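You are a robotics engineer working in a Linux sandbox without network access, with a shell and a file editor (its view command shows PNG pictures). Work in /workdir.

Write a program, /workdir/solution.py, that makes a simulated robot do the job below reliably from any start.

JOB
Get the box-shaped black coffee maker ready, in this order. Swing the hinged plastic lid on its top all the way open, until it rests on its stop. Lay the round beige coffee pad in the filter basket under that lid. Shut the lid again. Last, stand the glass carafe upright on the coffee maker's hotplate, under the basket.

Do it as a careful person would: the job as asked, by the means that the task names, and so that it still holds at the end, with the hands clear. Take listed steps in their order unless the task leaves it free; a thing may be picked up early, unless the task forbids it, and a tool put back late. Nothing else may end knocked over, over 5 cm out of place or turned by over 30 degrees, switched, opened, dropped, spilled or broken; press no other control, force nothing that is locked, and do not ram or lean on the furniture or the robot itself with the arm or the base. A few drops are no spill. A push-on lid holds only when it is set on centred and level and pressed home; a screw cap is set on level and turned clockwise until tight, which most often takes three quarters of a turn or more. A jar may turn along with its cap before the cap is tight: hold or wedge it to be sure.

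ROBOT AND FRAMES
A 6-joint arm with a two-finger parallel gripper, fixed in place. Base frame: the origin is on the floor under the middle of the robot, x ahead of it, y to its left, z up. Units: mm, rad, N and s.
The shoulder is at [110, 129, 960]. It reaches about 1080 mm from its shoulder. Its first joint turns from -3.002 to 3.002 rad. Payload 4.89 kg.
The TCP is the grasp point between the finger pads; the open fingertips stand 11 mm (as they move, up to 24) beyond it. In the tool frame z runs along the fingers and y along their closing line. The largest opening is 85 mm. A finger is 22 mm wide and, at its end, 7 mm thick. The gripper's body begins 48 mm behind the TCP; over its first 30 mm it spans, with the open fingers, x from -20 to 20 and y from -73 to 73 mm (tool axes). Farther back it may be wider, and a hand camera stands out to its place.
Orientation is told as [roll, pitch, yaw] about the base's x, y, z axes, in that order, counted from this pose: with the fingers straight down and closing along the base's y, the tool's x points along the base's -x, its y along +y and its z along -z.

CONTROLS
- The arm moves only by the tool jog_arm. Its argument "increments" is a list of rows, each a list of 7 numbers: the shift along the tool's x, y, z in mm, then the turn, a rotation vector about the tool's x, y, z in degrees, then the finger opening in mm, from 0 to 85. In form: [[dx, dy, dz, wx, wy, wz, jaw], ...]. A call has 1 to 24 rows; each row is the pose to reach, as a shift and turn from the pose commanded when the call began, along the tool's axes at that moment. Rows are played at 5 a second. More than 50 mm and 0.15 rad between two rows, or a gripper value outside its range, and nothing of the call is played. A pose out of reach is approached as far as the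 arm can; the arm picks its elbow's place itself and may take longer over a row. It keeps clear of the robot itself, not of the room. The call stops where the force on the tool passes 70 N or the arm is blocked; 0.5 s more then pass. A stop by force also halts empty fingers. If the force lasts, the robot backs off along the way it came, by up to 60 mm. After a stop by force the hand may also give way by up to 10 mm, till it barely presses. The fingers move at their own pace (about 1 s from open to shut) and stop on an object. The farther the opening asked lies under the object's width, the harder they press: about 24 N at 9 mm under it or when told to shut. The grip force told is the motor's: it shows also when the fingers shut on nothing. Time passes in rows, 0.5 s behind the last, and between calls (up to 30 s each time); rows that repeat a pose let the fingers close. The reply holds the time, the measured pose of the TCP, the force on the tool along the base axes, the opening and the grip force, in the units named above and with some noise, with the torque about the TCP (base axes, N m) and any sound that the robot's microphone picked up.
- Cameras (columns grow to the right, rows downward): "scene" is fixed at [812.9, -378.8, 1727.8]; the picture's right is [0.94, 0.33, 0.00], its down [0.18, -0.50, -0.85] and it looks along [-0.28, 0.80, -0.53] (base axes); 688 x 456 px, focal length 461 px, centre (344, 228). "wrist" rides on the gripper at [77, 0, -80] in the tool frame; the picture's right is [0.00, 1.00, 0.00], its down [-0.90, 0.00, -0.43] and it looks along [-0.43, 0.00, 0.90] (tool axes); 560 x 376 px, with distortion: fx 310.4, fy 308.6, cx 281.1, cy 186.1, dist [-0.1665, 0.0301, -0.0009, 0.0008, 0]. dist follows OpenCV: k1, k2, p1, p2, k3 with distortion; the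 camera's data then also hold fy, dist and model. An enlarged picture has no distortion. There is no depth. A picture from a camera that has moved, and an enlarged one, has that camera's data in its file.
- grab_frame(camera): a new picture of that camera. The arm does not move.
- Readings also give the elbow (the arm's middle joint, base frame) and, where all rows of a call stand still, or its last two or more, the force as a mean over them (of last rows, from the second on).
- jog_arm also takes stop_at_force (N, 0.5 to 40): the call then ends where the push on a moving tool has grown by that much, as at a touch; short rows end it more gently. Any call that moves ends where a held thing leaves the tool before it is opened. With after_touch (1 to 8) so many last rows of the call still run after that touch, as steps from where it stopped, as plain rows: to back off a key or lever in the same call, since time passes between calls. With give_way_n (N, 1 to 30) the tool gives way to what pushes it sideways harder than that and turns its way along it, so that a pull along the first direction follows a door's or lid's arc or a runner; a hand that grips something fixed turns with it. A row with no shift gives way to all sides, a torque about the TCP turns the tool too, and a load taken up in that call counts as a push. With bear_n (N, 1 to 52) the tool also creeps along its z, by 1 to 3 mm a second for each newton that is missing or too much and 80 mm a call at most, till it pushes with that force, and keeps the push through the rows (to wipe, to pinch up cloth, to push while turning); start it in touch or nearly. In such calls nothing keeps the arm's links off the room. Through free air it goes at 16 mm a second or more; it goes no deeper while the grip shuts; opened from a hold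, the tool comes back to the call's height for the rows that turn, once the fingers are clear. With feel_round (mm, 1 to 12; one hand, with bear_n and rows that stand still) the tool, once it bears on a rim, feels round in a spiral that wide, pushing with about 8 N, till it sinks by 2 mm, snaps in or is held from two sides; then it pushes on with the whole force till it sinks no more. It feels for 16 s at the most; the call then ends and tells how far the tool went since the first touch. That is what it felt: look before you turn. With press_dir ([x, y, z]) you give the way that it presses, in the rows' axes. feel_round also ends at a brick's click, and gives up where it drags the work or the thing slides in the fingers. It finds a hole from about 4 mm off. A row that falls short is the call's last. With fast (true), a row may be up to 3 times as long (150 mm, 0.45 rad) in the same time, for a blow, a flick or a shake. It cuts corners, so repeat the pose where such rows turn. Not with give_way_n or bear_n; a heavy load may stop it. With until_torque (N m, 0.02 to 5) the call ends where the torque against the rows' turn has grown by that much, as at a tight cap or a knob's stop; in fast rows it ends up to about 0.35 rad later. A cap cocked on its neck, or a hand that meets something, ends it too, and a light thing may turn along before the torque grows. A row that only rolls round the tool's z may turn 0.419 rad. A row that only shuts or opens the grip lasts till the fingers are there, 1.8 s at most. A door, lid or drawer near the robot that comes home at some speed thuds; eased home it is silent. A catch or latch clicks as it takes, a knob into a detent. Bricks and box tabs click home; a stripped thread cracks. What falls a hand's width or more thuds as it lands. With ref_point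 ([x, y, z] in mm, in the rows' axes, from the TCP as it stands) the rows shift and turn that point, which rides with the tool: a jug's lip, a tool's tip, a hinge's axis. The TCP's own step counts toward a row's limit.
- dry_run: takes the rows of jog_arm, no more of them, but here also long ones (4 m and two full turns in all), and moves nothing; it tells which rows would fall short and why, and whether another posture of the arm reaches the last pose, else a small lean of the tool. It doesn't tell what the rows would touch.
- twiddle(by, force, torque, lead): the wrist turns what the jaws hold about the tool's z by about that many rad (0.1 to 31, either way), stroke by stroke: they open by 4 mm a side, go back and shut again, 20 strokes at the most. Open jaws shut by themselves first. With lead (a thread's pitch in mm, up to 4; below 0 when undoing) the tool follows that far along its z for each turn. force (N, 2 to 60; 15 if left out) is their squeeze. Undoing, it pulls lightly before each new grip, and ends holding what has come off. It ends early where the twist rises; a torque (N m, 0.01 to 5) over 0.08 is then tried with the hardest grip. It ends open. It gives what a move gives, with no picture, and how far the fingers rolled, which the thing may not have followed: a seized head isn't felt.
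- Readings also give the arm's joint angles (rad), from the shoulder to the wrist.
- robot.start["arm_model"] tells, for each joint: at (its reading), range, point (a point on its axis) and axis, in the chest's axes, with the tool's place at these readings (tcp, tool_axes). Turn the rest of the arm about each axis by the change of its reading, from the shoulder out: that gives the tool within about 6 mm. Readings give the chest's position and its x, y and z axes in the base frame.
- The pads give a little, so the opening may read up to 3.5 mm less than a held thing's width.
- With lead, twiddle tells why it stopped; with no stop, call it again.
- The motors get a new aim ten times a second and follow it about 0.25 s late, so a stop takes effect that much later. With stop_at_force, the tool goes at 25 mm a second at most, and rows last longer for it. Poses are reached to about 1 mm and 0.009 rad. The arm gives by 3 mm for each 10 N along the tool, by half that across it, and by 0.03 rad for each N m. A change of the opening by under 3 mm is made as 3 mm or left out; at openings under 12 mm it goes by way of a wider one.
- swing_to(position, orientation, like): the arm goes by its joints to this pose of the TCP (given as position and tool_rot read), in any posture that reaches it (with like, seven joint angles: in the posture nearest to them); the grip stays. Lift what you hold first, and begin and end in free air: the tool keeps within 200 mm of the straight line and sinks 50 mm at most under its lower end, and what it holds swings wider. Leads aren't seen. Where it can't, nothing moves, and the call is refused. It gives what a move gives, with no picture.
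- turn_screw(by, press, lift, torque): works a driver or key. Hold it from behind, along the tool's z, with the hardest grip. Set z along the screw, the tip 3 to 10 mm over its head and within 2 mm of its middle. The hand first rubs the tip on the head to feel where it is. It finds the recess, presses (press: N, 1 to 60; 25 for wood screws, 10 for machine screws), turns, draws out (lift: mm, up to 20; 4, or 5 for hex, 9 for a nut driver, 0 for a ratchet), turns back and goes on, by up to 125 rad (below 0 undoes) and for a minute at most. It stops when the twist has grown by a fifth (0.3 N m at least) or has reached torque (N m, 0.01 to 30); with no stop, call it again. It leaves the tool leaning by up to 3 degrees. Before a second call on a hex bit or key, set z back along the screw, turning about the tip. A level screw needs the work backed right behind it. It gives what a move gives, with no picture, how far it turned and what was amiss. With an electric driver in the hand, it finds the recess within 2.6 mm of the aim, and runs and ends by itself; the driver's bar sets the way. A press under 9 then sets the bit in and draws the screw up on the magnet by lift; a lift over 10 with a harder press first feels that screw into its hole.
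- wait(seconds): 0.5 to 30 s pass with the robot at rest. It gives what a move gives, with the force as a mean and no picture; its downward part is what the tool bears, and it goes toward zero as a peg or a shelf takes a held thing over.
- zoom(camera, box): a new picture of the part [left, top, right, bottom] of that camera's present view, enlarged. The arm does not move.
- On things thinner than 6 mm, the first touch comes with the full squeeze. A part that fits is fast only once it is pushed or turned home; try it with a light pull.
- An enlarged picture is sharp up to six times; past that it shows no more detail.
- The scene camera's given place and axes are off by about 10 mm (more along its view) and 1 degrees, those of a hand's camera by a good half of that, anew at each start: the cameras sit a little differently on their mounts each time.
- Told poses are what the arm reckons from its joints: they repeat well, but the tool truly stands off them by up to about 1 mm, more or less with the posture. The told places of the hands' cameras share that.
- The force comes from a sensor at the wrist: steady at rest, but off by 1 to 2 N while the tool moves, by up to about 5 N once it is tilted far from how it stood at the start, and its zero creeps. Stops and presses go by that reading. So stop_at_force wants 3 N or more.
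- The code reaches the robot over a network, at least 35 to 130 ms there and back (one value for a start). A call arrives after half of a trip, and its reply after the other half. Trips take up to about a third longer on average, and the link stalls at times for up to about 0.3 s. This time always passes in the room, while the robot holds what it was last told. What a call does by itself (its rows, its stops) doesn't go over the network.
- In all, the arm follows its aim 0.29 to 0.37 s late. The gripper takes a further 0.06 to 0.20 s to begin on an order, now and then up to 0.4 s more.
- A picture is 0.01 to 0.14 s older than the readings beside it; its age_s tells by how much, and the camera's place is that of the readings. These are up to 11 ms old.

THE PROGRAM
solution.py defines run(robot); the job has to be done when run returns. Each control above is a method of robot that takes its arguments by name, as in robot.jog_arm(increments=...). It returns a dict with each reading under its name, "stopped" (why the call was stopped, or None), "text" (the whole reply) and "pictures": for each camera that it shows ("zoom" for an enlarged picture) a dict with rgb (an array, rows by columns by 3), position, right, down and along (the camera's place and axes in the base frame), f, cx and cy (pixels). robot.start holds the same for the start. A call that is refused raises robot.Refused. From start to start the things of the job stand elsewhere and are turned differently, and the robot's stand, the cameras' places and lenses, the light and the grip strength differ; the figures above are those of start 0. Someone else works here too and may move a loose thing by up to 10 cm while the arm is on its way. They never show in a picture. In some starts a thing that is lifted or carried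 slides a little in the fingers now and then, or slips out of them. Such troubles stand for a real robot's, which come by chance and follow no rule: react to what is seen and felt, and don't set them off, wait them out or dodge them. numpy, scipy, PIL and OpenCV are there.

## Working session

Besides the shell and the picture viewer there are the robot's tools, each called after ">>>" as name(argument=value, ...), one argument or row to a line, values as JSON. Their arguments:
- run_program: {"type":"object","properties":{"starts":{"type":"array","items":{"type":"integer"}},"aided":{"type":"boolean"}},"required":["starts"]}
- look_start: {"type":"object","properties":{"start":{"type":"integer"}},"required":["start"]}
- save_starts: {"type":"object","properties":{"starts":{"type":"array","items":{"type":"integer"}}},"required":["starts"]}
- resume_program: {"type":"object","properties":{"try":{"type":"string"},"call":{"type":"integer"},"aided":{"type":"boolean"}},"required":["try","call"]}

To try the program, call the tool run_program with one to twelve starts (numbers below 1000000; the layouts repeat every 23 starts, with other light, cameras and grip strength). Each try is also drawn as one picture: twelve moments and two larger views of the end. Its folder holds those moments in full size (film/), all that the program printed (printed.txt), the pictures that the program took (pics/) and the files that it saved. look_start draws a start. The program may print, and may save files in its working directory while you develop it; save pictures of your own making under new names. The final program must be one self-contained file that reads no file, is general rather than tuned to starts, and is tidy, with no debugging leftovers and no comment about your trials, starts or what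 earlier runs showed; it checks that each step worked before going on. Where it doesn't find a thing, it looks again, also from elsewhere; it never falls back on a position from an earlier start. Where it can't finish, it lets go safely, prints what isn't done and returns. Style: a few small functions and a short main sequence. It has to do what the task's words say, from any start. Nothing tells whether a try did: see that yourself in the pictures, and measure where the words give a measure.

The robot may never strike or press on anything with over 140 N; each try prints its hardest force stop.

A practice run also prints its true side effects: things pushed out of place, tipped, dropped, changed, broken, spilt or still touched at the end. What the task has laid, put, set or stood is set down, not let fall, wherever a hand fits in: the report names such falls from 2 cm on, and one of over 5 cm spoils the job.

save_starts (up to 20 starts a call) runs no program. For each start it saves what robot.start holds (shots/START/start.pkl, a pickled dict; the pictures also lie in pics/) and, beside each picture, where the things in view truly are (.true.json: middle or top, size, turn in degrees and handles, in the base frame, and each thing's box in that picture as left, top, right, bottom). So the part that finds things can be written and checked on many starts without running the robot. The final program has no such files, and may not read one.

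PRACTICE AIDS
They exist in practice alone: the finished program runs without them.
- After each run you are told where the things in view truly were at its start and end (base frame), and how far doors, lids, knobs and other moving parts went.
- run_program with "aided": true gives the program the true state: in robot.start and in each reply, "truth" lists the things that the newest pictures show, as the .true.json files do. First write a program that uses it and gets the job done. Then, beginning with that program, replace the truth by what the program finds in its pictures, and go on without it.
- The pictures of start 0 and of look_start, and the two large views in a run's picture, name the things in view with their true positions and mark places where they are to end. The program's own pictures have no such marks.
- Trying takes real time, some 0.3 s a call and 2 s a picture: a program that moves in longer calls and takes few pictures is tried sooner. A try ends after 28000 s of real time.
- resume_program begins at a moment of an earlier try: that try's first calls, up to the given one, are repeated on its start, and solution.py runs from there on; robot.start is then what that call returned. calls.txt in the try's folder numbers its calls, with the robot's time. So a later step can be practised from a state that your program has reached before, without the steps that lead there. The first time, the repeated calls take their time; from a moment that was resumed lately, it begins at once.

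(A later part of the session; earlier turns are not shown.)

```bash
cd /workdir && ls && wc -l src/*.py && cat src/a_geometry.py src/b_arm.py
```

```text
__pycache__
a.txt
b.txt
ba.npy
ba.py
cal.pkl
dev
geo.py
load.py
mk.sh
mock.py
mont.py
pics
runs
shots
show.py
solution.py
src
start0
sub.py
t.py
t2.py
v
  103 src/a_geometry.py
  206 src/b_arm.py
  198 src/c_vision.py
  121 src/d_things.py
  168 src/e_kitchen.py
   91 src/f_lid.py
  193 src/g_carry.py
   22 src/h_main.py
 1102 total
"""Get the coffee maker ready: open its lid, lay the pad in, shut the lid, stand the carafe on the hotplate.

Lengths are in mm and poses are 4 x 4 matrices. The coffee maker's frame has its origin on the counter under the
middle of the hotplate, x to its right and y to its back. The carafe's frame has its origin in the middle of its
foot and x towards its handle.
"""
import itertools
from types import SimpleNamespace

import cv2
import numpy as np
from scipy.optimize import least_squares
from scipy.spatial.transform import Rotation

UP = np.array([0.0, 0.0, 1.0])


class Trouble(Exception):
    """A step did not work."""


# ---------------------------------------------------------------- geometry

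def unit(v):
    return v / np.linalg.norm(v, axis=-1, keepdims=True)


def pose(position=(0, 0, 0), turn=(0, 0, 0)):
    """A pose from a position and a rotation, given as a matrix or as a rotation vector."""
    T = np.eye(4)
    T[:3, :3] = turn if np.ndim(turn) == 2 else Rotation.from_rotvec(np.array(turn, float)).as_matrix()
    T[:3, 3] = position
    return T


def standing(x, y, z, degrees=0.0):
    return pose((x, y, z), (0, 0, np.radians(degrees)))


def inverse(T):
    return np.linalg.inv(T)


def carry(T, points):
    return np.asarray(points, float) @ T[:3, :3].T + T[:3, 3]


def heading(v):
    return np.degrees(np.arctan2(v[1], v[0]))


def wrap(degrees):
    return (degrees + 180) % 360 - 180


def offset(A, B):
    """The shift and the rotation vector that lead from pose A to pose B, in A's axes."""
    D = inverse(A) @ B
    return D[:3, 3], Rotation.from_matrix(D[:3, :3]).as_rotvec()


def apart(A, B):
    return tuple(np.linalg.norm(part) for part in offset(A, B))


def line(corners, step=40.0, turn_step=0.12):
    """Poses along straight lines through the corners, without the first one."""
    poses = []
    for A, B in zip(corners, corners[1:]):
        shift, turn = offset(A, B)
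        n = int(max(np.linalg.norm(shift) / step, np.linalg.norm(turn) / turn_step)) + 1
        poses += [A @ pose(shift * k / n, turn * k / n) for k in range(1, n + 1)]
    return poses


def hand_pose(point, azimuth, pitch, roll=0.0):
    """The hand pointing along an azimuth and pitched down. Unrolled, it closes level, with its camera below."""
    return pose(point, Rotation.from_euler("ZYZ", [azimuth, 90 + pitch, roll], degrees=True).as_matrix())


def raised(T, height):
    return pose((0, 0, height)) @ T


def drawn_back(T, distance):
    return T @ pose((0, 0, -distance))


def ring(radius, z, n=48, x=0.0, y=0.0):
    a = np.arange(n) * 2 * np.pi / n
    return np.column_stack([x + radius * np.cos(a), y + radius * np.sin(a), np.full(n, float(z))])


def lattice(xs, ys, zs):
    return np.array(list(itertools.product(xs, ys, zs)), float)


def rounded(corners, radius):
    """Points on the convex body that reaches `radius` beyond the corners."""
    ball = np.vstack([ring(np.cos(a), np.sin(a), 12) for a in np.radians([-90, -60, -30, 0, 30, 60, 90])])
    return (np.asarray(corners, float)[:, None] + radius * ball).reshape(-1, 3)


# ---------------------------------------------------------------- the arm and the room

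SHOULDER = np.array([60.0, 0.0, 960.0])
UPPER_ARM, FOREARM, SIDESTEP, WRIST, HAND = 425.0, 392.0, 134.0, 100.0, 242.0
JOINT_RANGE = np.array([[-2.8, -1.15, 0.25, -1.0, 0.3, -2.95], [2.8, 1.85, 2.8, 4.6, 2.8, 2.95]])
CAMERA_MOUNT = pose((77, 0, -80), Rotation.from_euler("YZ", [-25.5, 90], degrees=True).as_matrix())
HAND_BALLS = np.array([[0, 0, -85, 42], [0, 0, -125, 42], [0, 0, -165, 45], [0, 0, -205, 45], [0, 0, -242, 55],
                       [83, 0, -93, 26], [55, 0, -112, 18], [-50, 0, -92, 28], [0, 48, -58, 26], [0, -48, -58, 26]])
JAW_OPEN = 85.0


def fingertip(opening):
    """How far the fingertips stand beyond the TCP at an opening."""
    return np.sqrt(57.15 ** 2 - (opening / 2 - 5) ** 2) - 32.4


def finger_balls(opening):
    return np.array([[0, side * (opening / 2 + 4), z, 14] for side in (-1, 1) for z in (8, -20)])


def joints_for(poses):
    """The joint angles, with elbow and wrist up, for a list of tool poses; the elbow is straight if out of reach."""
    T = np.asarray(poses).reshape(-1, 4, 4)
    x, y, z = T[:, :3, 0], T[:, :3, 1], T[:, :3, 2]
    centre = T[:, :3, 3] - HAND * z - SHOULDER
    q1 = np.arctan2(centre[:, 1], centre[:, 0]) - np.arcsin(np.minimum(SIDESTEP / np.hypot(*centre[:, :2].T), 1))
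    out = np.column_stack([np.cos(q1), np.sin(q1), 0 * q1])
    side = np.cross(UP, out)
    axis = unit(np.cross(z, side))
    a, b = ((centre - WRIST * axis) * out).sum(1), (centre - WRIST * axis)[:, 2]
    q3 = np.arccos(np.clip((a * a + b * b - UPPER_ARM ** 2 - FOREARM ** 2) / (2 * UPPER_ARM * FOREARM), -1, 1))
    q2 = np.arctan2(a, b) - np.arctan2(FOREARM * np.sin(q3), UPPER_ARM + FOREARM * np.cos(q3))
    q4 = (q2 + q3 + np.arctan2(axis[:, 2], (axis * out).sum(1)) + 1.3) % (2 * np.pi) - 1.3
    q6 = np.arctan2((axis * y).sum(1), -(axis * x).sum(1))
    return np.column_stack([q1, q2, q3, q4, np.arccos((z * side).sum(1)), q6])


def links_at(joints):
    """The tool poses, and balls (x, y, z, radius) that wrap the arm and the hand, for rows of joint angles."""
    q1, q2, q3, q4, q5, q6 = joints.T[:, :, None]
    out = np.hstack([np.cos(q1), np.sin(q1), 0 * q1])
    side = np.cross(UP, out)
    elbow = SHOULDER + UPPER_ARM * (out * np.sin(q2) + UP * np.cos(q2))
    wrist = elbow + FOREARM * (out * np.sin(q2 + q3) + UP * np.cos(q2 + q3))
    axis = out * np.cos(q2 + q3 - q4) - UP * np.sin(q2 + q3 - q4)
    z = side * np.cos(q5) - np.cross(axis, side) * np.sin(q5)
    x = -axis * np.cos(q6) - np.cross(z, axis) * np.sin(q6)
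    T = np.tile(np.eye(4), (len(joints), 1, 1))
    T[:, :3] = np.stack([x, np.cross(z, x), z, wrist + SIDESTEP * side + WRIST * axis + HAND * z], axis=2)
    middles = [SHOULDER + (elbow - SHOULDER) * k + SIDESTEP * side for k in np.linspace(0, 1, 6)]
    middles += [elbow + (wrist - elbow) * k for k in np.linspace(0, 1, 7)] + [wrist + SIDESTEP * side]
    middles += [T[:, :3] @ np.append(ball[:3], 1) for ball in HAND_BALLS]
    radii = np.array([70, 55, 55, 55, 55, 70, 65, 48, 45, 45, 45, 45, 55, 58, *HAND_BALLS[:, 3]], float)
    return T, np.dstack([np.stack(middles, axis=1), np.tile(radii, (len(joints), 1))])


def block(frame, xs, ys, zs):
    """A box as (pose of its middle, half sizes)."""
    limits = np.array([xs, ys, zs], float)
    return frame @ pose(limits.mean(1)), (limits[:, 1] - limits[:, 0]) / 2


ROBOT_BODY = [block(np.eye(4), (-164, -76), (-214, -126), (0, 1500)),
              block(np.eye(4), (-175, 25), (-225, -85), (1485, 1615)),
              block(np.eye(4), (-170, 200), (-210, 170), (0, 800))]


def furniture(machine):
    """The counters, walls, cupboards and appliances round the coffee maker."""
    return [block(machine, (-290, 870), (-155, 440), (-910, 0)),
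            block(machine, (250, 870), (-2000, 440), (-910, 0)),
            block(machine, (850, 1000), (-2000, 440), (0, 1500)),
            block(machine, (-290, 870), (330, 600), (0, 1500)),
            block(machine, (-255, 275), (119, 440), (424, 1500)),
            block(machine @ standing(270, 101, 0, -45), (0, 390), (-35, 400), (424, 1500)),
            block(machine, (520, 870), (-685, -170), (455, 1500)),
            block(machine @ standing(520, 150, 0, -62), (0, 280), (-15, 260), (0, 205)),
            block(machine, (170, 340), (150, 380), (0, 215)),
            block(machine, (-315, -85), (-105, 90), (0, 250))]


def gap(balls, blocks):
    """For each row of balls, the least distance to the blocks."""
    least = np.full(len(balls), np.inf)
    for middle, half in blocks:
        beyond = np.abs(carry(inverse(middle), balls[..., :3])) - half
        distance = np.linalg.norm(np.maximum(beyond, 0), axis=-1) + np.minimum(beyond.max(-1), 0)
        least = np.minimum(least, (distance - balls[..., 3]).min(1))
    return least


def clearance(joints, blocks, load=None):
    """For each row of joint angles, how far the arm (and a load of balls in the tool frame) keeps off things."""
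    T, balls = links_at(joints)
    own = np.linalg.norm(balls[:, :10, None, :3] - balls[:, None, 14:, :3], axis=-1)
    own = (own - balls[:, :10, None, 3] - balls[:, None, 14:, 3]).min((1, 2))
    if load is not None:
        middles = np.einsum("nij,kj->nki", T[:, :3, :3], load[:, :3]) + T[:, None, :3, 3]
        balls = np.hstack([balls, np.dstack([middles, np.tile(load[:, 3], (len(T), 1))])])
    inside = ((joints >= JOINT_RANGE[0]) & (joints <= JOINT_RANGE[1])).all(1)
    return np.where(inside, np.minimum(gap(balls, blocks + ROBOT_BODY), own + 15), -np.inf)


def passable(poses, blocks, margin=12.0):
    """Whether the arm can follow these poses without a jump and keep its distance."""
    joints = joints_for(poses)
    return (np.abs(np.diff(joints, axis=0)) < 0.6).all() and clearance(joints, blocks).min() >= margin


def joint_line(corners):
    return np.vstack([np.linspace(a, b, int(np.abs(b - a).max() / 0.04) + 2) for a, b in zip(corners, corners[1:])])


def joint_route(start, goal, blocks, load, margin=30.0):
    """Joint angles that lead to the goal, directly or by a short clear detour; or None.

    Branches grow from both ends until they meet. Near the ends the arm may be as close to things as it is there.
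    """
    ends = np.array([np.clip(start, *JOINT_RANGE), goal])
    slack = clearance(ends, blocks, load) - 2

    def clear(a, b):
        way = joint_line([a, b])
        needed = (slack + 60 * np.abs(way[:, None, :5] - ends[:, :5]).max(2)).min(1)
        return (clearance(way, blocks, load) >= np.clip(needed, -999, margin)).all()

    def joined(tree, via):
        nearest = sorted(tree[1:], key=lambda branch: np.linalg.norm(branch[-1] - via))
        return next((branch + [via] for branch in tree[:1] + nearest[:2] if clear(branch[-1], via)), None)

    if clear(*ends):
        return joint_line(ends)
    rng, trees = np.random.default_rng(0), [[[end]] for end in ends]
    scatter = rng.normal(size=(600, 6)) * rng.uniform(0.05, 0.6, (600, 1))
    vias = start + (goal - start) * rng.random((600, 1)) + scatter
    for via in sorted(vias[clearance(vias, blocks, load) >= margin], key=lambda v: np.linalg.norm(v - ends, axis=1).sum()):
        there, back = branches = [joined(tree, via) for tree in trees]
        if there and back:
            return joint_line(there + back[::-1])
        for tree, branch in zip(trees, branches):
            tree += [branch] if branch else []
    return None


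class Arm:
    """Moves the tool to poses in the base frame and keeps the latest readings."""

    def __init__(self, robot):
        self.robot = robot
        self.jaw = JAW_OPEN
        self.read(robot.start)

    def read(self, reply):
        turn = Rotation.from_euler("xyz", reply["tool_rot"]).as_matrix() @ np.diag([-1.0, 1.0, -1.0])
        self.tool = pose(reply["position"], turn)
        self.force = np.array(reply["force"], float)
        self.opening = reply["opening"]
        self.stopped = reply["stopped"]

    def play(self, poses, **options):
        rows = []
        for T in poses:
            shift, turn = offset(self.tool, T)
            rows.append([*shift.tolist(), *np.degrees(turn).tolist(), float(self.jaw)])
        self.read(self.robot.jog_arm(increments=rows, **options))

    def follow(self, corners, step=40.0, touch=None):
        """Go through the corners in straight lines. Tells whether something stopped the tool on the way."""
        options = {"stop_at_force": touch} if touch else {}
        ahead = line([self.tool, *corners], step, min(0.12, step / 200))
        while ahead:
            lead_in = line([self.tool, ahead[0]], 48.0, 0.14)
            count = max(25 - len(lead_in), 1)
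            self.play((lead_in + ahead[1:count])[:24], **options)
            ahead = ahead[count:]
            if self.stopped:
                return True
        return False

    def move(self, *corners, step=40.0, touch=None):
        """Go through the corners, on a way that should be free."""
        if self.follow(corners, step, touch):
            raise Trouble("the arm was stopped on its way")
        distance, angle = apart(self.tool, corners[-1])
        if distance > 8 or angle > 0.08:
            raise Trouble("the arm fell short")

    def travel(self, goals, blocks):
        """Go through free air, round the blocks, to the first of the goals that can be reached."""
        start, fingers = joints_for(self.tool)[0], finger_balls(self.jaw)
        routes = (joint_route(start, goal, blocks, fingers) for goal in joints_for(goals))
        route = next((route for route in routes if route is not None), None)
        if route is None:
            raise Trouble("there is no clear way for the arm")
        poses, corners = links_at(route)[0], [self.tool]
        for T, following in zip(poses, poses[1:]):
            distance, angle = apart(corners[-1], following)
            if distance > 39 or angle > 0.115:
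                corners.append(T)
        self.move(*corners[1:], poses[-1])

    def set_jaw(self, opening):
        self.jaw = float(np.clip(opening, 0, JAW_OPEN))
        self.play([self.tool] * 4)
```

```bash
cd /workdir && cat src/c_vision.py src/d_things.py
```

```text
# ---------------------------------------------------------------- pictures

class View:
    """A picture with its camera; `mount` corrects the camera's told pose."""

    def __init__(self, picture, mount=np.eye(4)):
        self.rgb = np.asarray(picture["rgb"], np.float32)
        axes = np.column_stack([picture["right"], picture["down"], picture["along"]])
        self.told = pose(picture["position"], Rotation.from_matrix(axes).as_matrix())
        self.camera = self.told @ mount
        self.focal = np.array([picture["f"], picture.get("fy") or picture["f"]])
        self.centre = np.array([picture["cx"], picture["cy"]]) - 0.5
        self.lens = np.array(picture["dist"] if "dist" in picture else np.zeros(5), float)
        self.light = np.log(self.rgb.mean(2) + 8)
        self.hidden = np.zeros(self.light.shape, np.uint8)

    def project(self, points):
        seen = (points - self.camera[:3, 3]) @ self.camera[:3, :3]
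        x, y = np.moveaxis(seen[..., :2] / np.maximum(seen[..., 2:], 1.0), -1, 0)
        k1, k2, p1, p2, k3 = self.lens
        r2 = x * x + y * y
        scale = 1 + r2 * (k1 + r2 * (k2 + r2 * k3)) + 2 * p1 * y + 2 * p2 * x
        pixels = np.stack([x * scale + p2 * r2, y * scale + p1 * r2], axis=-1) * self.focal + self.centre
        return np.clip(pixels, -9999, 9999)

    def sample(self, image, pixels):
        """The image's values at a 2-D array of pixels; NaN where nothing is seen."""
        image = np.where(self.hidden, np.nan, image).astype(np.float32)
        return cv2.remap(image, pixels.astype(np.float32), None, cv2.INTER_LINEAR, borderValue=np.nan)

    def hull(self, points):
        """The indices of the points that form the outline of a convex body."""
        return cv2.convexHull(self.project(points).astype(np.float32), returnPoints=False)[:, 0]

    def cover(self, points):
        """A mask of the pixels that a convex body covers."""
        outline = np.round(self.project(points[self.hull(points)]) * 8).astype(np.int32)
        return cv2.fillConvexPoly(np.zeros_like(self.hidden), outline, 1, shift=3)

    def hide_fingers(self, tool, opening):
        tip = fingertip(opening)
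        for side in (-1, 1):
            inner = opening / 2 - 2
            pad = lattice((-13, 13), (side * inner, side * (inner + 14)), (tip + 2, tip - 42))
            knuckle = lattice((-21, 21), (side * (inner - 6), side * 78), (tip - 38, -75))
            self.hidden |= self.cover(carry(tool, pad)) | self.cover(carry(tool, knuckle))


def floor_grid(middle, half, step):
    """A square grid of level points round a point."""
    steps = np.arange(-half, half + step / 2, step)
    x, y = np.meshgrid(steps, steps)
    return np.dstack([x, y, 0 * x]) + middle


def search(views, marks_of, middle, half, step, turns, allowed=None):
    """The level pose near `middle` at which marks (image, points, weight) score best in the views, and that score."""
    marks = [(view, image, points, weight / len(views)) for view in views for image, points, weight in marks_of(view)]
    border = int(max(np.hypot(*points[:, :2].T).max() for _, _, points, _ in marks) / step) + 1
    wide = floor_grid(middle, half + border * step, step)
    places = wide[border:-border, border:-border]
    size = len(places)
    scores = np.zeros((len(turns), size, size), np.float32)
    for view, image, points, weight in marks:
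        for z in np.unique(points[:, 2]):
            layer = np.nan_to_num(view.sample(image, view.project(wide + z * UP))) * (weight / len(points))
            for score, turn in zip(scores, turns):
                shifts = carry(standing(0, 0, 0, turn), points[points[:, 2] == z])[:, :2] / step
                for i, j in np.round(shifts).astype(int) + border:
                    score += layer[j:j + size, i:i + size]
    if allowed is not None:
        scores[:, ~allowed(places)] = -np.inf
    k, j, i = np.unravel_index(scores.argmax(), scores.shape)
    return standing(*places[j, i], turns[k]), float(scores.max())


def outline(view, parts, spacing=5.0):
    """Points on the visible outline of a set of convex parts, with their outward directions in the picture."""
    points, normals = [], []
    for part in parts:
        corners = part[view.hull(part)]
        pixels = view.project(corners)
        for a, b, along in zip(corners, np.roll(corners, -1, 0), np.roll(pixels, -1, 0) - pixels):
            n = int(min(np.linalg.norm(along), 1000) / spacing + 0.7)
            points += [a + (b - a) * (k + 0.5) / n for k in range(n)]
            normals += [(along[1], -along[0])] * n
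    points, normals = np.reshape(points, (-1, 3)), unit(np.reshape(normals, (-1, 2)))
    if not len(points):
        return points, normals
    covered = np.max([view.cover(part) for part in parts], axis=0)
    free = view.sample(covered, (view.project(points) + 3 * normals)[None])[0] == 0
    return points[free], normals[free]


def edges(view, image, points, normals, reach):
    """How far along each normal the image steps up most clearly, and by how much."""
    steps = np.arange(-reach - 3, reach + 4)
    across = view.project(points)[:, None] + steps[:, None] * normals[:, None]
    along = normals[:, None, ::-1] * (1, -1)
    profile = np.mean([view.sample(image, across + k * along) for k in (-2, -1, 0, 1, 2)], axis=0)
    rise = np.nan_to_num(profile[:, 3:-1] + profile[:, 4:] - profile[:, 1:-3] - profile[:, :-4]) / 2
    best = (np.minimum(rise[:, 1:-1], 0.4 + 0.2 * rise[:, 1:-1]) * (1 - 0.4 * (steps[3:-3] / reach) ** 2)).argmax(1)
    before, peak, after = (rise[np.arange(len(rise)), best + k] for k in range(3))
    fraction = np.clip((after - before) / np.maximum(2 * (2 * peak - before - after), 1e-6), -0.5, 0.5)
    return best - reach + fraction, peak


def fit(views, image_of, parts, start, freedom, reaches=(12, 8, 5, 3, 2)):
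    """Fit the outline of a body, darker inside than out, to the views.

    `freedom` tells how far it may be off along and about its own axes. Gives its pose and the share of the outline
    that lies on an edge.
    """
    free = np.flatnonzero(freedom)
    spread = np.array(freedom, float)[free]

    def placed(x):
        change = np.zeros(6)
        change[free] = x * spread
        return start @ pose(change[:3], change[3:])

    def misfit(x):
        T = placed(x)
        return np.concatenate([((view.project(carry(T, own)) - target) * normals).sum(1)
                               for view, own, target, normals in matches] + [x])

    x, share = np.zeros(len(free)), 0.0
    images = [image_of(view) for view in views]
    for reach in reaches:
        T, matches, count = placed(x), [], 0
        for view, image in zip(views, images):
            points, normals = outline(view, [carry(T, part) for part in parts])
            count += len(points)
            if len(points):
                depth = np.linalg.norm(T[:3, 3] - view.camera[:3, 3])
                shift, strength = edges(view, image, points, normals, int(reach * view.focal[0] / depth) + 2)
                keep = strength > 0.1
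                target = view.project(points) + shift[:, None] * normals
                matches.append((view, carry(inverse(T), points[keep]), target[keep], normals[keep]))
        if count < 20:
            return T, 0.0
        result = least_squares(misfit, x, loss="cauchy", f_scale=max(reach / 3, 1.0))
        x, share = result.x, (np.abs(result.fun[:-len(x)]) < 1.5).sum() / count
    return placed(x), share


def calibrate(views, middle):
    """The correction of the hand camera's mount that makes the counter's grain agree between views."""
    def mount(x):
        return pose(x[:3], x[3:] / 500)

    def on_counter(camera, seen):
        rays = seen @ camera[:3, :3].T
        return camera[:2, 3] + rays[:, :2] * ((middle[2] - camera[2, 3]) / rays[:, 2:])

    def misfit(x):
        gaps = [on_counter(a.told @ mount(x), seen_a) - on_counter(b.told @ mount(x), seen_b)
                for a, b, seen_a, seen_b in matches]
        return np.concatenate([np.ravel(part) for part in [*gaps, x / 20]])

    x, grid = np.zeros(6), floor_grid(middle, 260, 1.0)
    for reach in (45, 12, 5):
        grains, matches = [], []
        for view in views:
            view.camera = view.told @ mount(x)
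            top_view = view.sample(view.light, view.project(grid))
            grains.append(cv2.GaussianBlur(top_view, None, 0.7) - cv2.GaussianBlur(top_view, None, 3))
        for (a, grain_a), (b, grain_b) in itertools.combinations(zip(views, grains), 2):
            here, there = matching_patches(grain_a, np.nan_to_num(grain_b), reach)
            if len(here):
                matches.append((a, b, carry(inverse(a.camera), grid[0, 0] + here),
                                carry(inverse(b.camera), grid[0, 0] + there)))
        result = least_squares(misfit, x, loss="soft_l1" if reach > 20 else "cauchy", f_scale=0.5)
        x = result.x
    if len(matches) < len(views) or (np.abs(result.fun) < 1).sum() < 200:
        raise Trouble("the hand camera could not be calibrated")
    return mount(x)


def matching_patches(first, second, reach, half=20):
    """The middles (column, row, 0) of patches of the first image, and where each is found again in the second."""
    here, there = [], []
    places = range(half + reach, len(first) - half - reach - 1, 36)
    for i, j in itertools.product(places, places):
        patch = first[j - half:j + half + 1, i - half:i + half + 1]
        if np.isnan(patch).any():
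            continue
        wide = half + reach
        fits = cv2.matchTemplate(second[j - wide:j + wide + 1, i - wide:i + wide + 1], patch, cv2.TM_CCOEFF_NORMED)
        v, u = np.unravel_index(fits.argmax(), fits.shape)
        others = cv2.circle(fits.copy(), (int(u), int(v)), 3, 0, -1)
        if fits[v, u] > max(0.25, 1.4 * others.max()) and 0 < min(u, v) and max(u, v) < 2 * reach:
            fine = [(c - a) / (2 * (2 * b - a - c)) for a, b, c in (fits[v, u - 1:u + 2], fits[v - 1:v + 2, u])]
            here.append((i, j, 0))
            there.append((i + u - reach + fine[0], j + v - reach + fine[1], 0))
    return np.array(here), np.array(there)


# ---------------------------------------------------------------- what the things look like

COUNTER_HEIGHT = 910.0


def darkness(view):
    return np.clip((np.median(view.light) - view.light - 0.45) / 0.3, -1, 1)


def redness(view):
    red, green, blue = np.moveaxis(cv2.GaussianBlur(view.rgb, None, 1), -1, 0)
    return np.clip(((red - green) / (red + green + 16) - 0.15) / 0.1, -1, 1)


def machine_marks(view):
    """The black coffee maker beside the black kettle, both on the red tray."""
    body = np.vstack([lattice((-55, 0, 55), (-50, 0, 60, 125), (240,)), lattice((-55, 55), (85, 125), (100, 170)),
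                      lattice((-60, 0, 60), (-55, 0, 60), (30,))])
    kettle = np.vstack([ring(50, z, 8, -170, -5) for z in (100, 170)])
    tray = np.vstack([lattice(range(-260, 81, 20), (-100,), (8,)), lattice((-265, 85), range(-80, 1, 20), (8,))])
    around = np.vstack([lattice((130, 160), range(-50, 151, 40), (0,)), lattice(range(-260, 81, 40), (-145,), (0,))])
    dark = darkness(view)
    return [(dark, body, 1.0), (dark, kettle, 0.5), (redness(view), tray, 1.0), (dark, around, -0.5)]


HINGE = np.array([0.0, 140.0, 248.0])


def hinged(degrees):
    """The motion of the lid, in the coffee maker's frame, when it swings open by an angle."""
    return pose(HINGE, (-np.radians(degrees), 0, 0)) @ pose(-HINGE)


def lid_parts(degrees):
    plate = rounded(lattice((-66.3, 66.3), (-61, 137), (240.4, 244.2)), 3)
    tab = rounded(lattice((-21.3, 21.3), (-78.4, -60), (243.9,)), 3)
    return [carry(hinged(degrees), part) for part in (plate, tab)]


BASKET = np.array([0.0, 2.6, 236.0])
MACHINE_PARTS = [rounded(lattice((-62.2, 62.2), (-55.5, 132), (14.3, 25.8)), 8),
                 rounded(lattice((-62.4, 62.4), (78, 130), (40, 230)), 5),
                 np.vstack([ring(65.4, 0), ring(60.8, -51), ring(45, -62)]) + BASKET]


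def red_light(view):
    return np.log(view.rgb[..., 0] + 8)


PAD_PARTS = [rounded(np.vstack([ring(28.5, 3, 24), ring(28.5, 13, 24)]), 3)]


def not_beige(view):
    red, green, blue = np.moveaxis(cv2.GaussianBlur(view.rgb, None, 1), -1, 0)
    return -np.log(np.maximum(red + green - 1.3 * blue, 0) + 12)


def pad_marks(view):
    """A beige disc on a darker ground."""
    image = not_beige(view)
    ground = cv2.medianBlur(np.uint8(-40 * image), 101) / -40
    beige = np.clip((ground - image - 0.4) / 0.25, -1, 1) / 2
    return [(beige, np.vstack([ring(26, 16, 12), ring(18, 16, 6)]), 1.0), (beige, ring(48, 8, 18), -1.0)]


RIM, BAND = ring(45.5, 112.9, 30), ring(49.5, 92.2, 30)
HANDLE = np.array([[54, 0, 101.6], [83, 0, 100.8], [91.6, 0, 93.7], [92, 0, 40.7], [85.7, 0, 31.8], [60, 0, 26.3]])
CARAFE_PARTS = [np.array([RIM[k], RIM[k - 1], BAND[k], BAND[k - 1]]) for k in range(len(RIM))]
CARAFE_PARTS += [rounded(pair, 6.4) for pair in zip(HANDLE, HANDLE[1:])]


def graininess(view):
    """High on the speckled counter, low on smooth black plastic."""
    grain = np.abs(view.light - cv2.medianBlur(view.light, 5))
    return view.light + 0.3 * np.log(cv2.GaussianBlur(grain, None, 1.2) + 0.01)


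def carafe_marks(view):
    """The carafe's black band and handle, each against what is seen beside it."""
    image = graininess(view)
    image = np.clip(image - cv2.GaussianBlur(image, None, 20), -0.6, 0.15)
    handle = np.vstack([lattice((62, 72, 82), (0,), (101,)), lattice((92,), (0,), (88, 75, 60, 45))])
    beside = np.vstack([handle + (0, 16, 0), handle - (0, 16, 0)])
    return [(image, ring(47, 101, 36), -1.0), (image, ring(28, 101, 18), 0.5), (image, ring(70, 101, 36), 0.5),
            (image, handle, -0.4), (image, beside, 0.4)]


def carafe_blocks(place):
    body = [block(place @ standing(0, 0, 0, turn), (-52, 52), (-30, 30), (0, 113)) for turn in (0, 60, 120)]
    return body + [block(place, (50, 99), (-7, 7), (20, 108))]


def handle_grips(pitches):
    return [hand_pose((82, 0, 90), 180, pitch) for pitch in pitches]


def rim_grips():
    """Grips on the carafe's band, which slopes inwards, at places away from the handle."""
    return [standing(0, 0, 0, turn) @ pose((0, 45, 108), (np.radians(11), 0, 0)) @ hand_pose((0, 0, 0), azimuth, pitch)
            for pitch in (75, 90, 60, 45) for azimuth in (0, 180) for turn in range(-30, 211, 15)]


def pad_grips(pitches, rolls=(0,)):
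    """Grips across the pad with the fingertips just off the counter."""
    def height(pitch):
        return 1 + fingertip(63) * np.sin(np.radians(pitch)) + 11 * np.cos(np.radians(pitch))

    return [hand_pose((0, 0, height(pitch)), azimuth, pitch, roll)
            for pitch in pitches for roll in rolls for azimuth in sorted(range(-165, 181, 15), key=abs)]


PAD = SimpleNamespace(
    name="coffee pad", marks=pad_marks, least_score=0.45, turns=np.zeros(1), image=not_beige, parts=PAD_PARTS,
    freedom=(15, 15, 0, 0, 0, 0), height=16, radius=32, blocks=lambda T: [block(T, (-32, 32), (-32, 32), (0, 16))],
    grips=pad_grips((90, 80)), other_grips=pad_grips((70, 60, 50), (0, 180)),
    jaws=(84, 55, 70), widths=(58, 68), lifts=(25, 150))
CARAFE = SimpleNamespace(
    name="carafe", marks=carafe_marks, least_score=0.3, turns=np.arange(0, 360, 6), image=graininess,
    parts=CARAFE_PARTS, freedom=(15, 15, 0, 0, 0, 0.2), height=113, radius=56, blocks=carafe_blocks,
    grips=handle_grips((30, 36, 25)), other_grips=rim_grips(),
    jaws=(36, 0, 36), widths=(3, 17), lifts=(25,))
```

```bash
cd /workdir && cat src/e_kitchen.py src/f_lid.py
```

```text
# ---------------------------------------------------------------- finding things

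class Kitchen:
    """The robot with what it knows of the room: the coffee maker, its lid's angle and the loose things."""

    def __init__(self, robot):
        self.robot, self.arm = robot, Arm(robot)
        self.mount = np.eye(4)
        self.room = self.machine = None
        self.lid = 0.0
        self.places = {}

    def loose(self, but=None):
        return [part for thing in (PAD, CARAFE) if thing is not but and thing.name in self.places
                for part in thing.blocks(self.places[thing.name])]

    def obstacles(self, but=None):
        lid = self.machine @ hinged(self.lid)
        return furniture(self.room) + self.loose(but) + [
            block(self.machine, (-70, 70), (-88, 140), (0, 38)), block(self.machine, (-67, 67), (72, 140), (0, 236)),
            block(self.machine, (-62, 62), (-60, 72), (174, 218)),
            block(lid, (-69, 69), (-64, 140), (237, 247)), block(lid, (-24, 24), (-82, -60), (237, 247))]

    def no_go(self):
        """What to keep off when travelling: loose things may stand anywhere on the counter."""
        return self.obstacles() + [block(self.room, (250, 870), (-2000, 0), (0, 113))]

    def go(self, goals):
        self.arm.travel(goals, self.no_go())

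    def scene(self):
        return View(self.robot.grab_frame(camera="scene")["pictures"]["scene"])

    def snap(self, points=None):
        """A picture from the hand camera, enlarged round the points if any are given."""
        view = View(self.robot.grab_frame(camera="wrist")["pictures"]["wrist"], self.mount)
        if points is not None:
            size, pixels = np.array(view.light.shape[::-1]), view.project(points)
            half = size * np.clip((np.ptp(pixels, axis=0) / size).max() / 2 + 0.03, 0.1, 0.5)
            middle = np.clip((pixels.min(0) + pixels.max(0)) / 2, half, size - half)
            box = np.round([*(middle - half), *(middle + half)]).astype(int).tolist()
            view = View(self.robot.zoom(camera="wrist", box=box)["pictures"]["zoom"], self.mount)
        view.hide_fingers(self.arm.tool, self.arm.opening)
        return view

    def aim(self, target, distance, azimuth, pitch, roll=0.0):
        """Point the hand camera at a target, from as near to the given side as the arm gets."""
        changes = sorted(itertools.product(range(-90, 181, 30), range(-50, 51, 10), range(-30, 31, 10)),
                         key=lambda change: abs(change[0]) / 3 + abs(change[1]) + abs(change[2]))
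        poses = [hand_pose(target, azimuth + turn, pitch + tilt, roll) @ standing(0, 0, -distance - more, 90)
                 @ inverse(CAMERA_MOUNT) for more, turn, tilt in changes]
        free = clearance(joints_for(poses), self.no_go(), finger_balls(JAW_OPEN)) > 30
        self.arm.jaw = JAW_OPEN
        self.go(np.array(poses)[free][:80:8])

    def on_counter(self, places):
        x, y, _ = np.moveaxis(carry(inverse(self.room), places), -1, 0)
        return (x < 820) & (y < -50) & (y > -1200) & ((x > 240) | ((x > 100) & (y > -165)))


def bearing(point):
    return heading(point - SHOULDER)


def lookout(azimuth):
    """A pose high above the robot's stand from which the hand camera looks out into the room."""
    return links_at(np.radians([[azimuth - 10, -15, 50, 47, 90, 0]]))[0][0]


def find_machine(kitchen):
    """Spot the coffee maker with the scene camera and confirm it with the hand camera, looking round if need be."""
    middle = np.array([*SHOULDER[:2], COUNTER_HEIGHT])
    scene = kitchen.scene()
    guess, _ = search([scene], machine_marks, middle, 1000, 14, range(0, 360, 10))
    for azimuth in (np.clip(bearing(guess[:3, 3]), -70, 120), -60, -20, 20, 60, 100):
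        kitchen.arm.travel(lookout(azimuth), [])
        guess, score = search([kitchen.snap()], machine_marks, middle, 1000, 8, range(0, 360, 4))
        if score > 1.8:
            kitchen.room = kitchen.machine = guess
            return
    raise Trouble("the coffee maker is not to be seen")


def calibrate_camera(kitchen):
    middle = carry(kitchen.room, (380, -330, 0))
    views = []
    for x, y, distance, turn, pitch, roll in [(0, 0, 480, 0, 55, 0), (40, 60, 320, -45, 55, -35),
                                              (-30, 50, 420, 0, 65, -80), (80, 0, 340, 0, 45, 0),
                                              (40, -60, 420, 45, 55, 35), (-30, -50, 300, 0, 65, 80)]:
        target = carry(standing(*middle, bearing(middle)), (x, y, 0))
        kitchen.aim(target, distance, bearing(middle) + turn, pitch, roll)
        views.append(kitchen.snap())
    kitchen.mount = calibrate(views, middle)


def lid_angle(views, machine):
    hinge = machine @ pose(HINGE)
    fits = [fit(views, red_light, [part - HINGE for part in lid_parts(0)], hinge @ pose(turn=(-angle, 0, 0)),
                (0, 0, 0, 0.2, 0, 0), (14, 6, 3)) for angle in np.radians(range(0, 91, 6))]
    return -np.degrees(offset(hinge, max(fits, key=lambda found: found[1])[0])[1][0])


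def measure_machine(kitchen):
    """Measure the coffee maker's place and its lid's angle from two sides."""
    top = 250 + 220 * np.sin(np.radians(kitchen.lid))
    views = []
    for azimuth, pitch in ((130, 15), (78, 25)):
        kitchen.aim(carry(kitchen.machine, (0, 20, 0.52 * top)), 290 + 0.45 * top,
                    heading(kitchen.machine[:3, 0]) + azimuth, pitch)
        views.append(kitchen.snap(carry(kitchen.machine, lattice((-80, 80), (-70, 140), (0, top)))))
    for shift in sorted(lattice((-40, 0, 40), (-40, 0, 40), (0,)), key=np.linalg.norm):
        machine, lid = kitchen.machine @ pose(shift), kitchen.lid
        for reaches in ((30, 20, 12, 8, 5), (5, 3, 2)):
            machine, share = fit(views, red_light, MACHINE_PARTS + lid_parts(lid), machine,
                                 (25, 25, 2, 0, 0, 0.1), reaches)
            lid = lid_angle(views, machine)
        if share > 0.55:
            kitchen.machine, kitchen.lid = machine, lid
            return
    raise Trouble("the coffee maker could not be measured")


def get_bearings(kitchen):
    find_machine(kitchen)
    calibrate_camera(kitchen)
    measure_machine(kitchen)
    kitchen.room = standing(*kitchen.machine[:2, 3], COUNTER_HEIGHT, heading(kitchen.machine[:3, 0]))


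def locate(view, thing, near, within):
    """The exact pose of a thing that should stand near a pose, or None."""
    guess, score = search([view], thing.marks, near[:3, 3], within, 3, heading(near[:3, 0]) + thing.turns)
    place, share = fit([view], thing.image, thing.parts, guess, thing.freedom, (8, 5, 3, 2))
    return place if score > thing.least_score and share > 0.5 else None


def wide_views(kitchen):
    """Pictures of the counter, from one place after another."""
    yield kitchen.scene()
    for turn, y in itertools.product((0, 35, -35), (-450, -200, -750)):
        target = carry(kitchen.room, (430, y, 0))
        kitchen.aim(target, 500, bearing(target) + turn, 50)
        yield kitchen.snap()


def likely_spots(kitchen, thing):
    """Where a thing was last, then where it seems to be from afar."""
    if thing.name in kitchen.places:
        spot = kitchen.places.pop(thing.name)[:3, 3]
        if kitchen.on_counter(spot):
            yield spot
    for view in wide_views(kitchen):
        guess, score = search([view], thing.marks, carry(kitchen.room, (480, -600, 0)), 700, 5,
                              thing.turns[::2], kitchen.on_counter)
        if score > thing.least_score:
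            yield guess[:3, 3]


def find(kitchen, thing):
    """The pose of a loose thing on the counter, measured from close by."""
    for spot in likely_spots(kitchen, thing):
        kitchen.aim(spot + thing.height / 2 * UP, 320, bearing(spot), 55)
        view = kitchen.snap(ring(150, thing.height / 2) + spot)
        place = locate(view, thing, standing(*spot, bearing(spot)), 120)
        if place is not None:
            kitchen.places[thing.name] = place
            return place
    raise Trouble(f"the {thing.name} is not to be seen")
# ---------------------------------------------------------------- the lid

LID_STOP, SHELF_FRONT = 88.0, 119.0
UPPER_EDGE, LOWER_EDGE = -11.0, 11.0


def at_lid(kitchen, degrees, along, under, edge, pitch=30.0):
    """The hand with an edge of its shut fingertips at a point of the lid, measured from the hinge."""
    point = carry(kitchen.machine @ hinged(degrees), HINGE - (0, along, under))
    return hand_pose(point, heading(kitchen.machine[:3, 1]), pitch) @ pose((-edge, 0, -fingertip(0)))


def arc(first, last):
    return np.linspace(first, last, int(abs(last - first) / 4) + 2)


def reach_for(kitchen, goal, jaw, distance=70.0):
    """Come to a pose along the fingers' direction."""
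    kitchen.go(drawn_back(goal, distance))
    kitchen.arm.set_jaw(jaw)
    kitchen.arm.move(goal, step=5, touch=8)


def lift_lid(kitchen, degrees):
    """Swing the lid up with the fingertips under its tab."""
    arm = kitchen.arm
    reach_for(kitchen, at_lid(kitchen, kitchen.lid, 210, 20, UPPER_EDGE), 0)
    arm.move(*[at_lid(kitchen, angle, 210, 7, UPPER_EDGE) for angle in arc(kitchen.lid, degrees)])
    kitchen.lid = degrees
    arm.move(drawn_back(arm.tool, 60))


def draw_forward(kitchen, distance):
    """Slide the coffee maker forward by the basket's front wall."""
    arm = kitchen.arm
    pinch = kitchen.machine @ hand_pose((0, -58, 230), 90, 90, 90)
    choices = [pinch, pinch @ standing(0, 0, 0, 180)]
    pinch = choices[clearance(joints_for(choices), kitchen.obstacles()).argmax()]
    reach_for(kitchen, pinch, 30)
    arm.set_jaw(0)
    if arm.opening < 2:
        raise Trouble("the basket's wall was missed")
    arm.move(pose(-(distance + 4) * kitchen.machine[:3, 1]) @ pinch, step=3)
    kitchen.machine = kitchen.machine @ pose((0, -distance, 0))
    arm.set_jaw(30)
    arm.move(drawn_back(arm.tool, 70))


def press_to_stop(kitchen):
    arm = kitchen.arm
    reach_for(kitchen, at_lid(kitchen, kitchen.lid, 190, 22, UPPER_EDGE), 0, 50)
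    arm.move(at_lid(kitchen, LID_STOP - 3, 190, 10.5, UPPER_EDGE), step=8)
    arm.follow([at_lid(kitchen, LID_STOP + 1, 190, 10.5, UPPER_EDGE)], step=1.5, touch=5)
    kitchen.lid = LID_STOP
    arm.move(drawn_back(arm.tool, 8), step=1.5)
    arm.move(drawn_back(arm.tool, 50))


def open_lid(kitchen):
    """Open the lid to its stop. The shelf above is in its way, so the coffee maker has to come forward a little."""
    if kitchen.lid < 65:
        lift_lid(kitchen, 74)
    lid_end = carry(inverse(kitchen.room) @ kitchen.machine @ hinged(LID_STOP), (0, -82, 247))
    if lid_end[1] > SHELF_FRONT - 5:
        draw_forward(kitchen, lid_end[1] - SHELF_FRONT + 14)
    measure_machine(kitchen)
    press_to_stop(kitchen)
    measure_machine(kitchen)
    if kitchen.lid < LID_STOP - 1.5:
        raise Trouble("the lid is short of its stop")


def shut_lid(kitchen):
    """Hook the fingertips over the tab, lead the lid down and press it home."""
    arm = kitchen.arm
    first = min(kitchen.lid, LID_STOP)
    if first > 45:
        reach_for(kitchen, at_lid(kitchen, first, 232, -5, LOWER_EDGE, 25), 0)
        arm.follow([at_lid(kitchen, first, 213, -5, LOWER_EDGE, 25)], step=1.5, touch=4)
        along = np.linalg.norm(carry(arm.tool, (LOWER_EDGE, 0, fingertip(0))) - carry(kitchen.machine, HINGE)) - 1
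    else:
        along = 200
        reach_for(kitchen, at_lid(kitchen, first, along, -15, LOWER_EDGE, 25), 0)
    arm.move(*[at_lid(kitchen, angle, np.interp(angle, (25, 75), (200, along)), 0, LOWER_EDGE, 25)
               for angle in arc(first, 4)], step=15)
    arm.follow([at_lid(kitchen, -2, 200, 0, LOWER_EDGE, 25)], step=1.5, touch=8)
    kitchen.lid = 0.0
    arm.move(raised(arm.tool, 20), drawn_back(raised(arm.tool, 20), 50))
    measure_machine(kitchen)
    if kitchen.lid > 1.5:
        raise Trouble("the lid is not shut")
```

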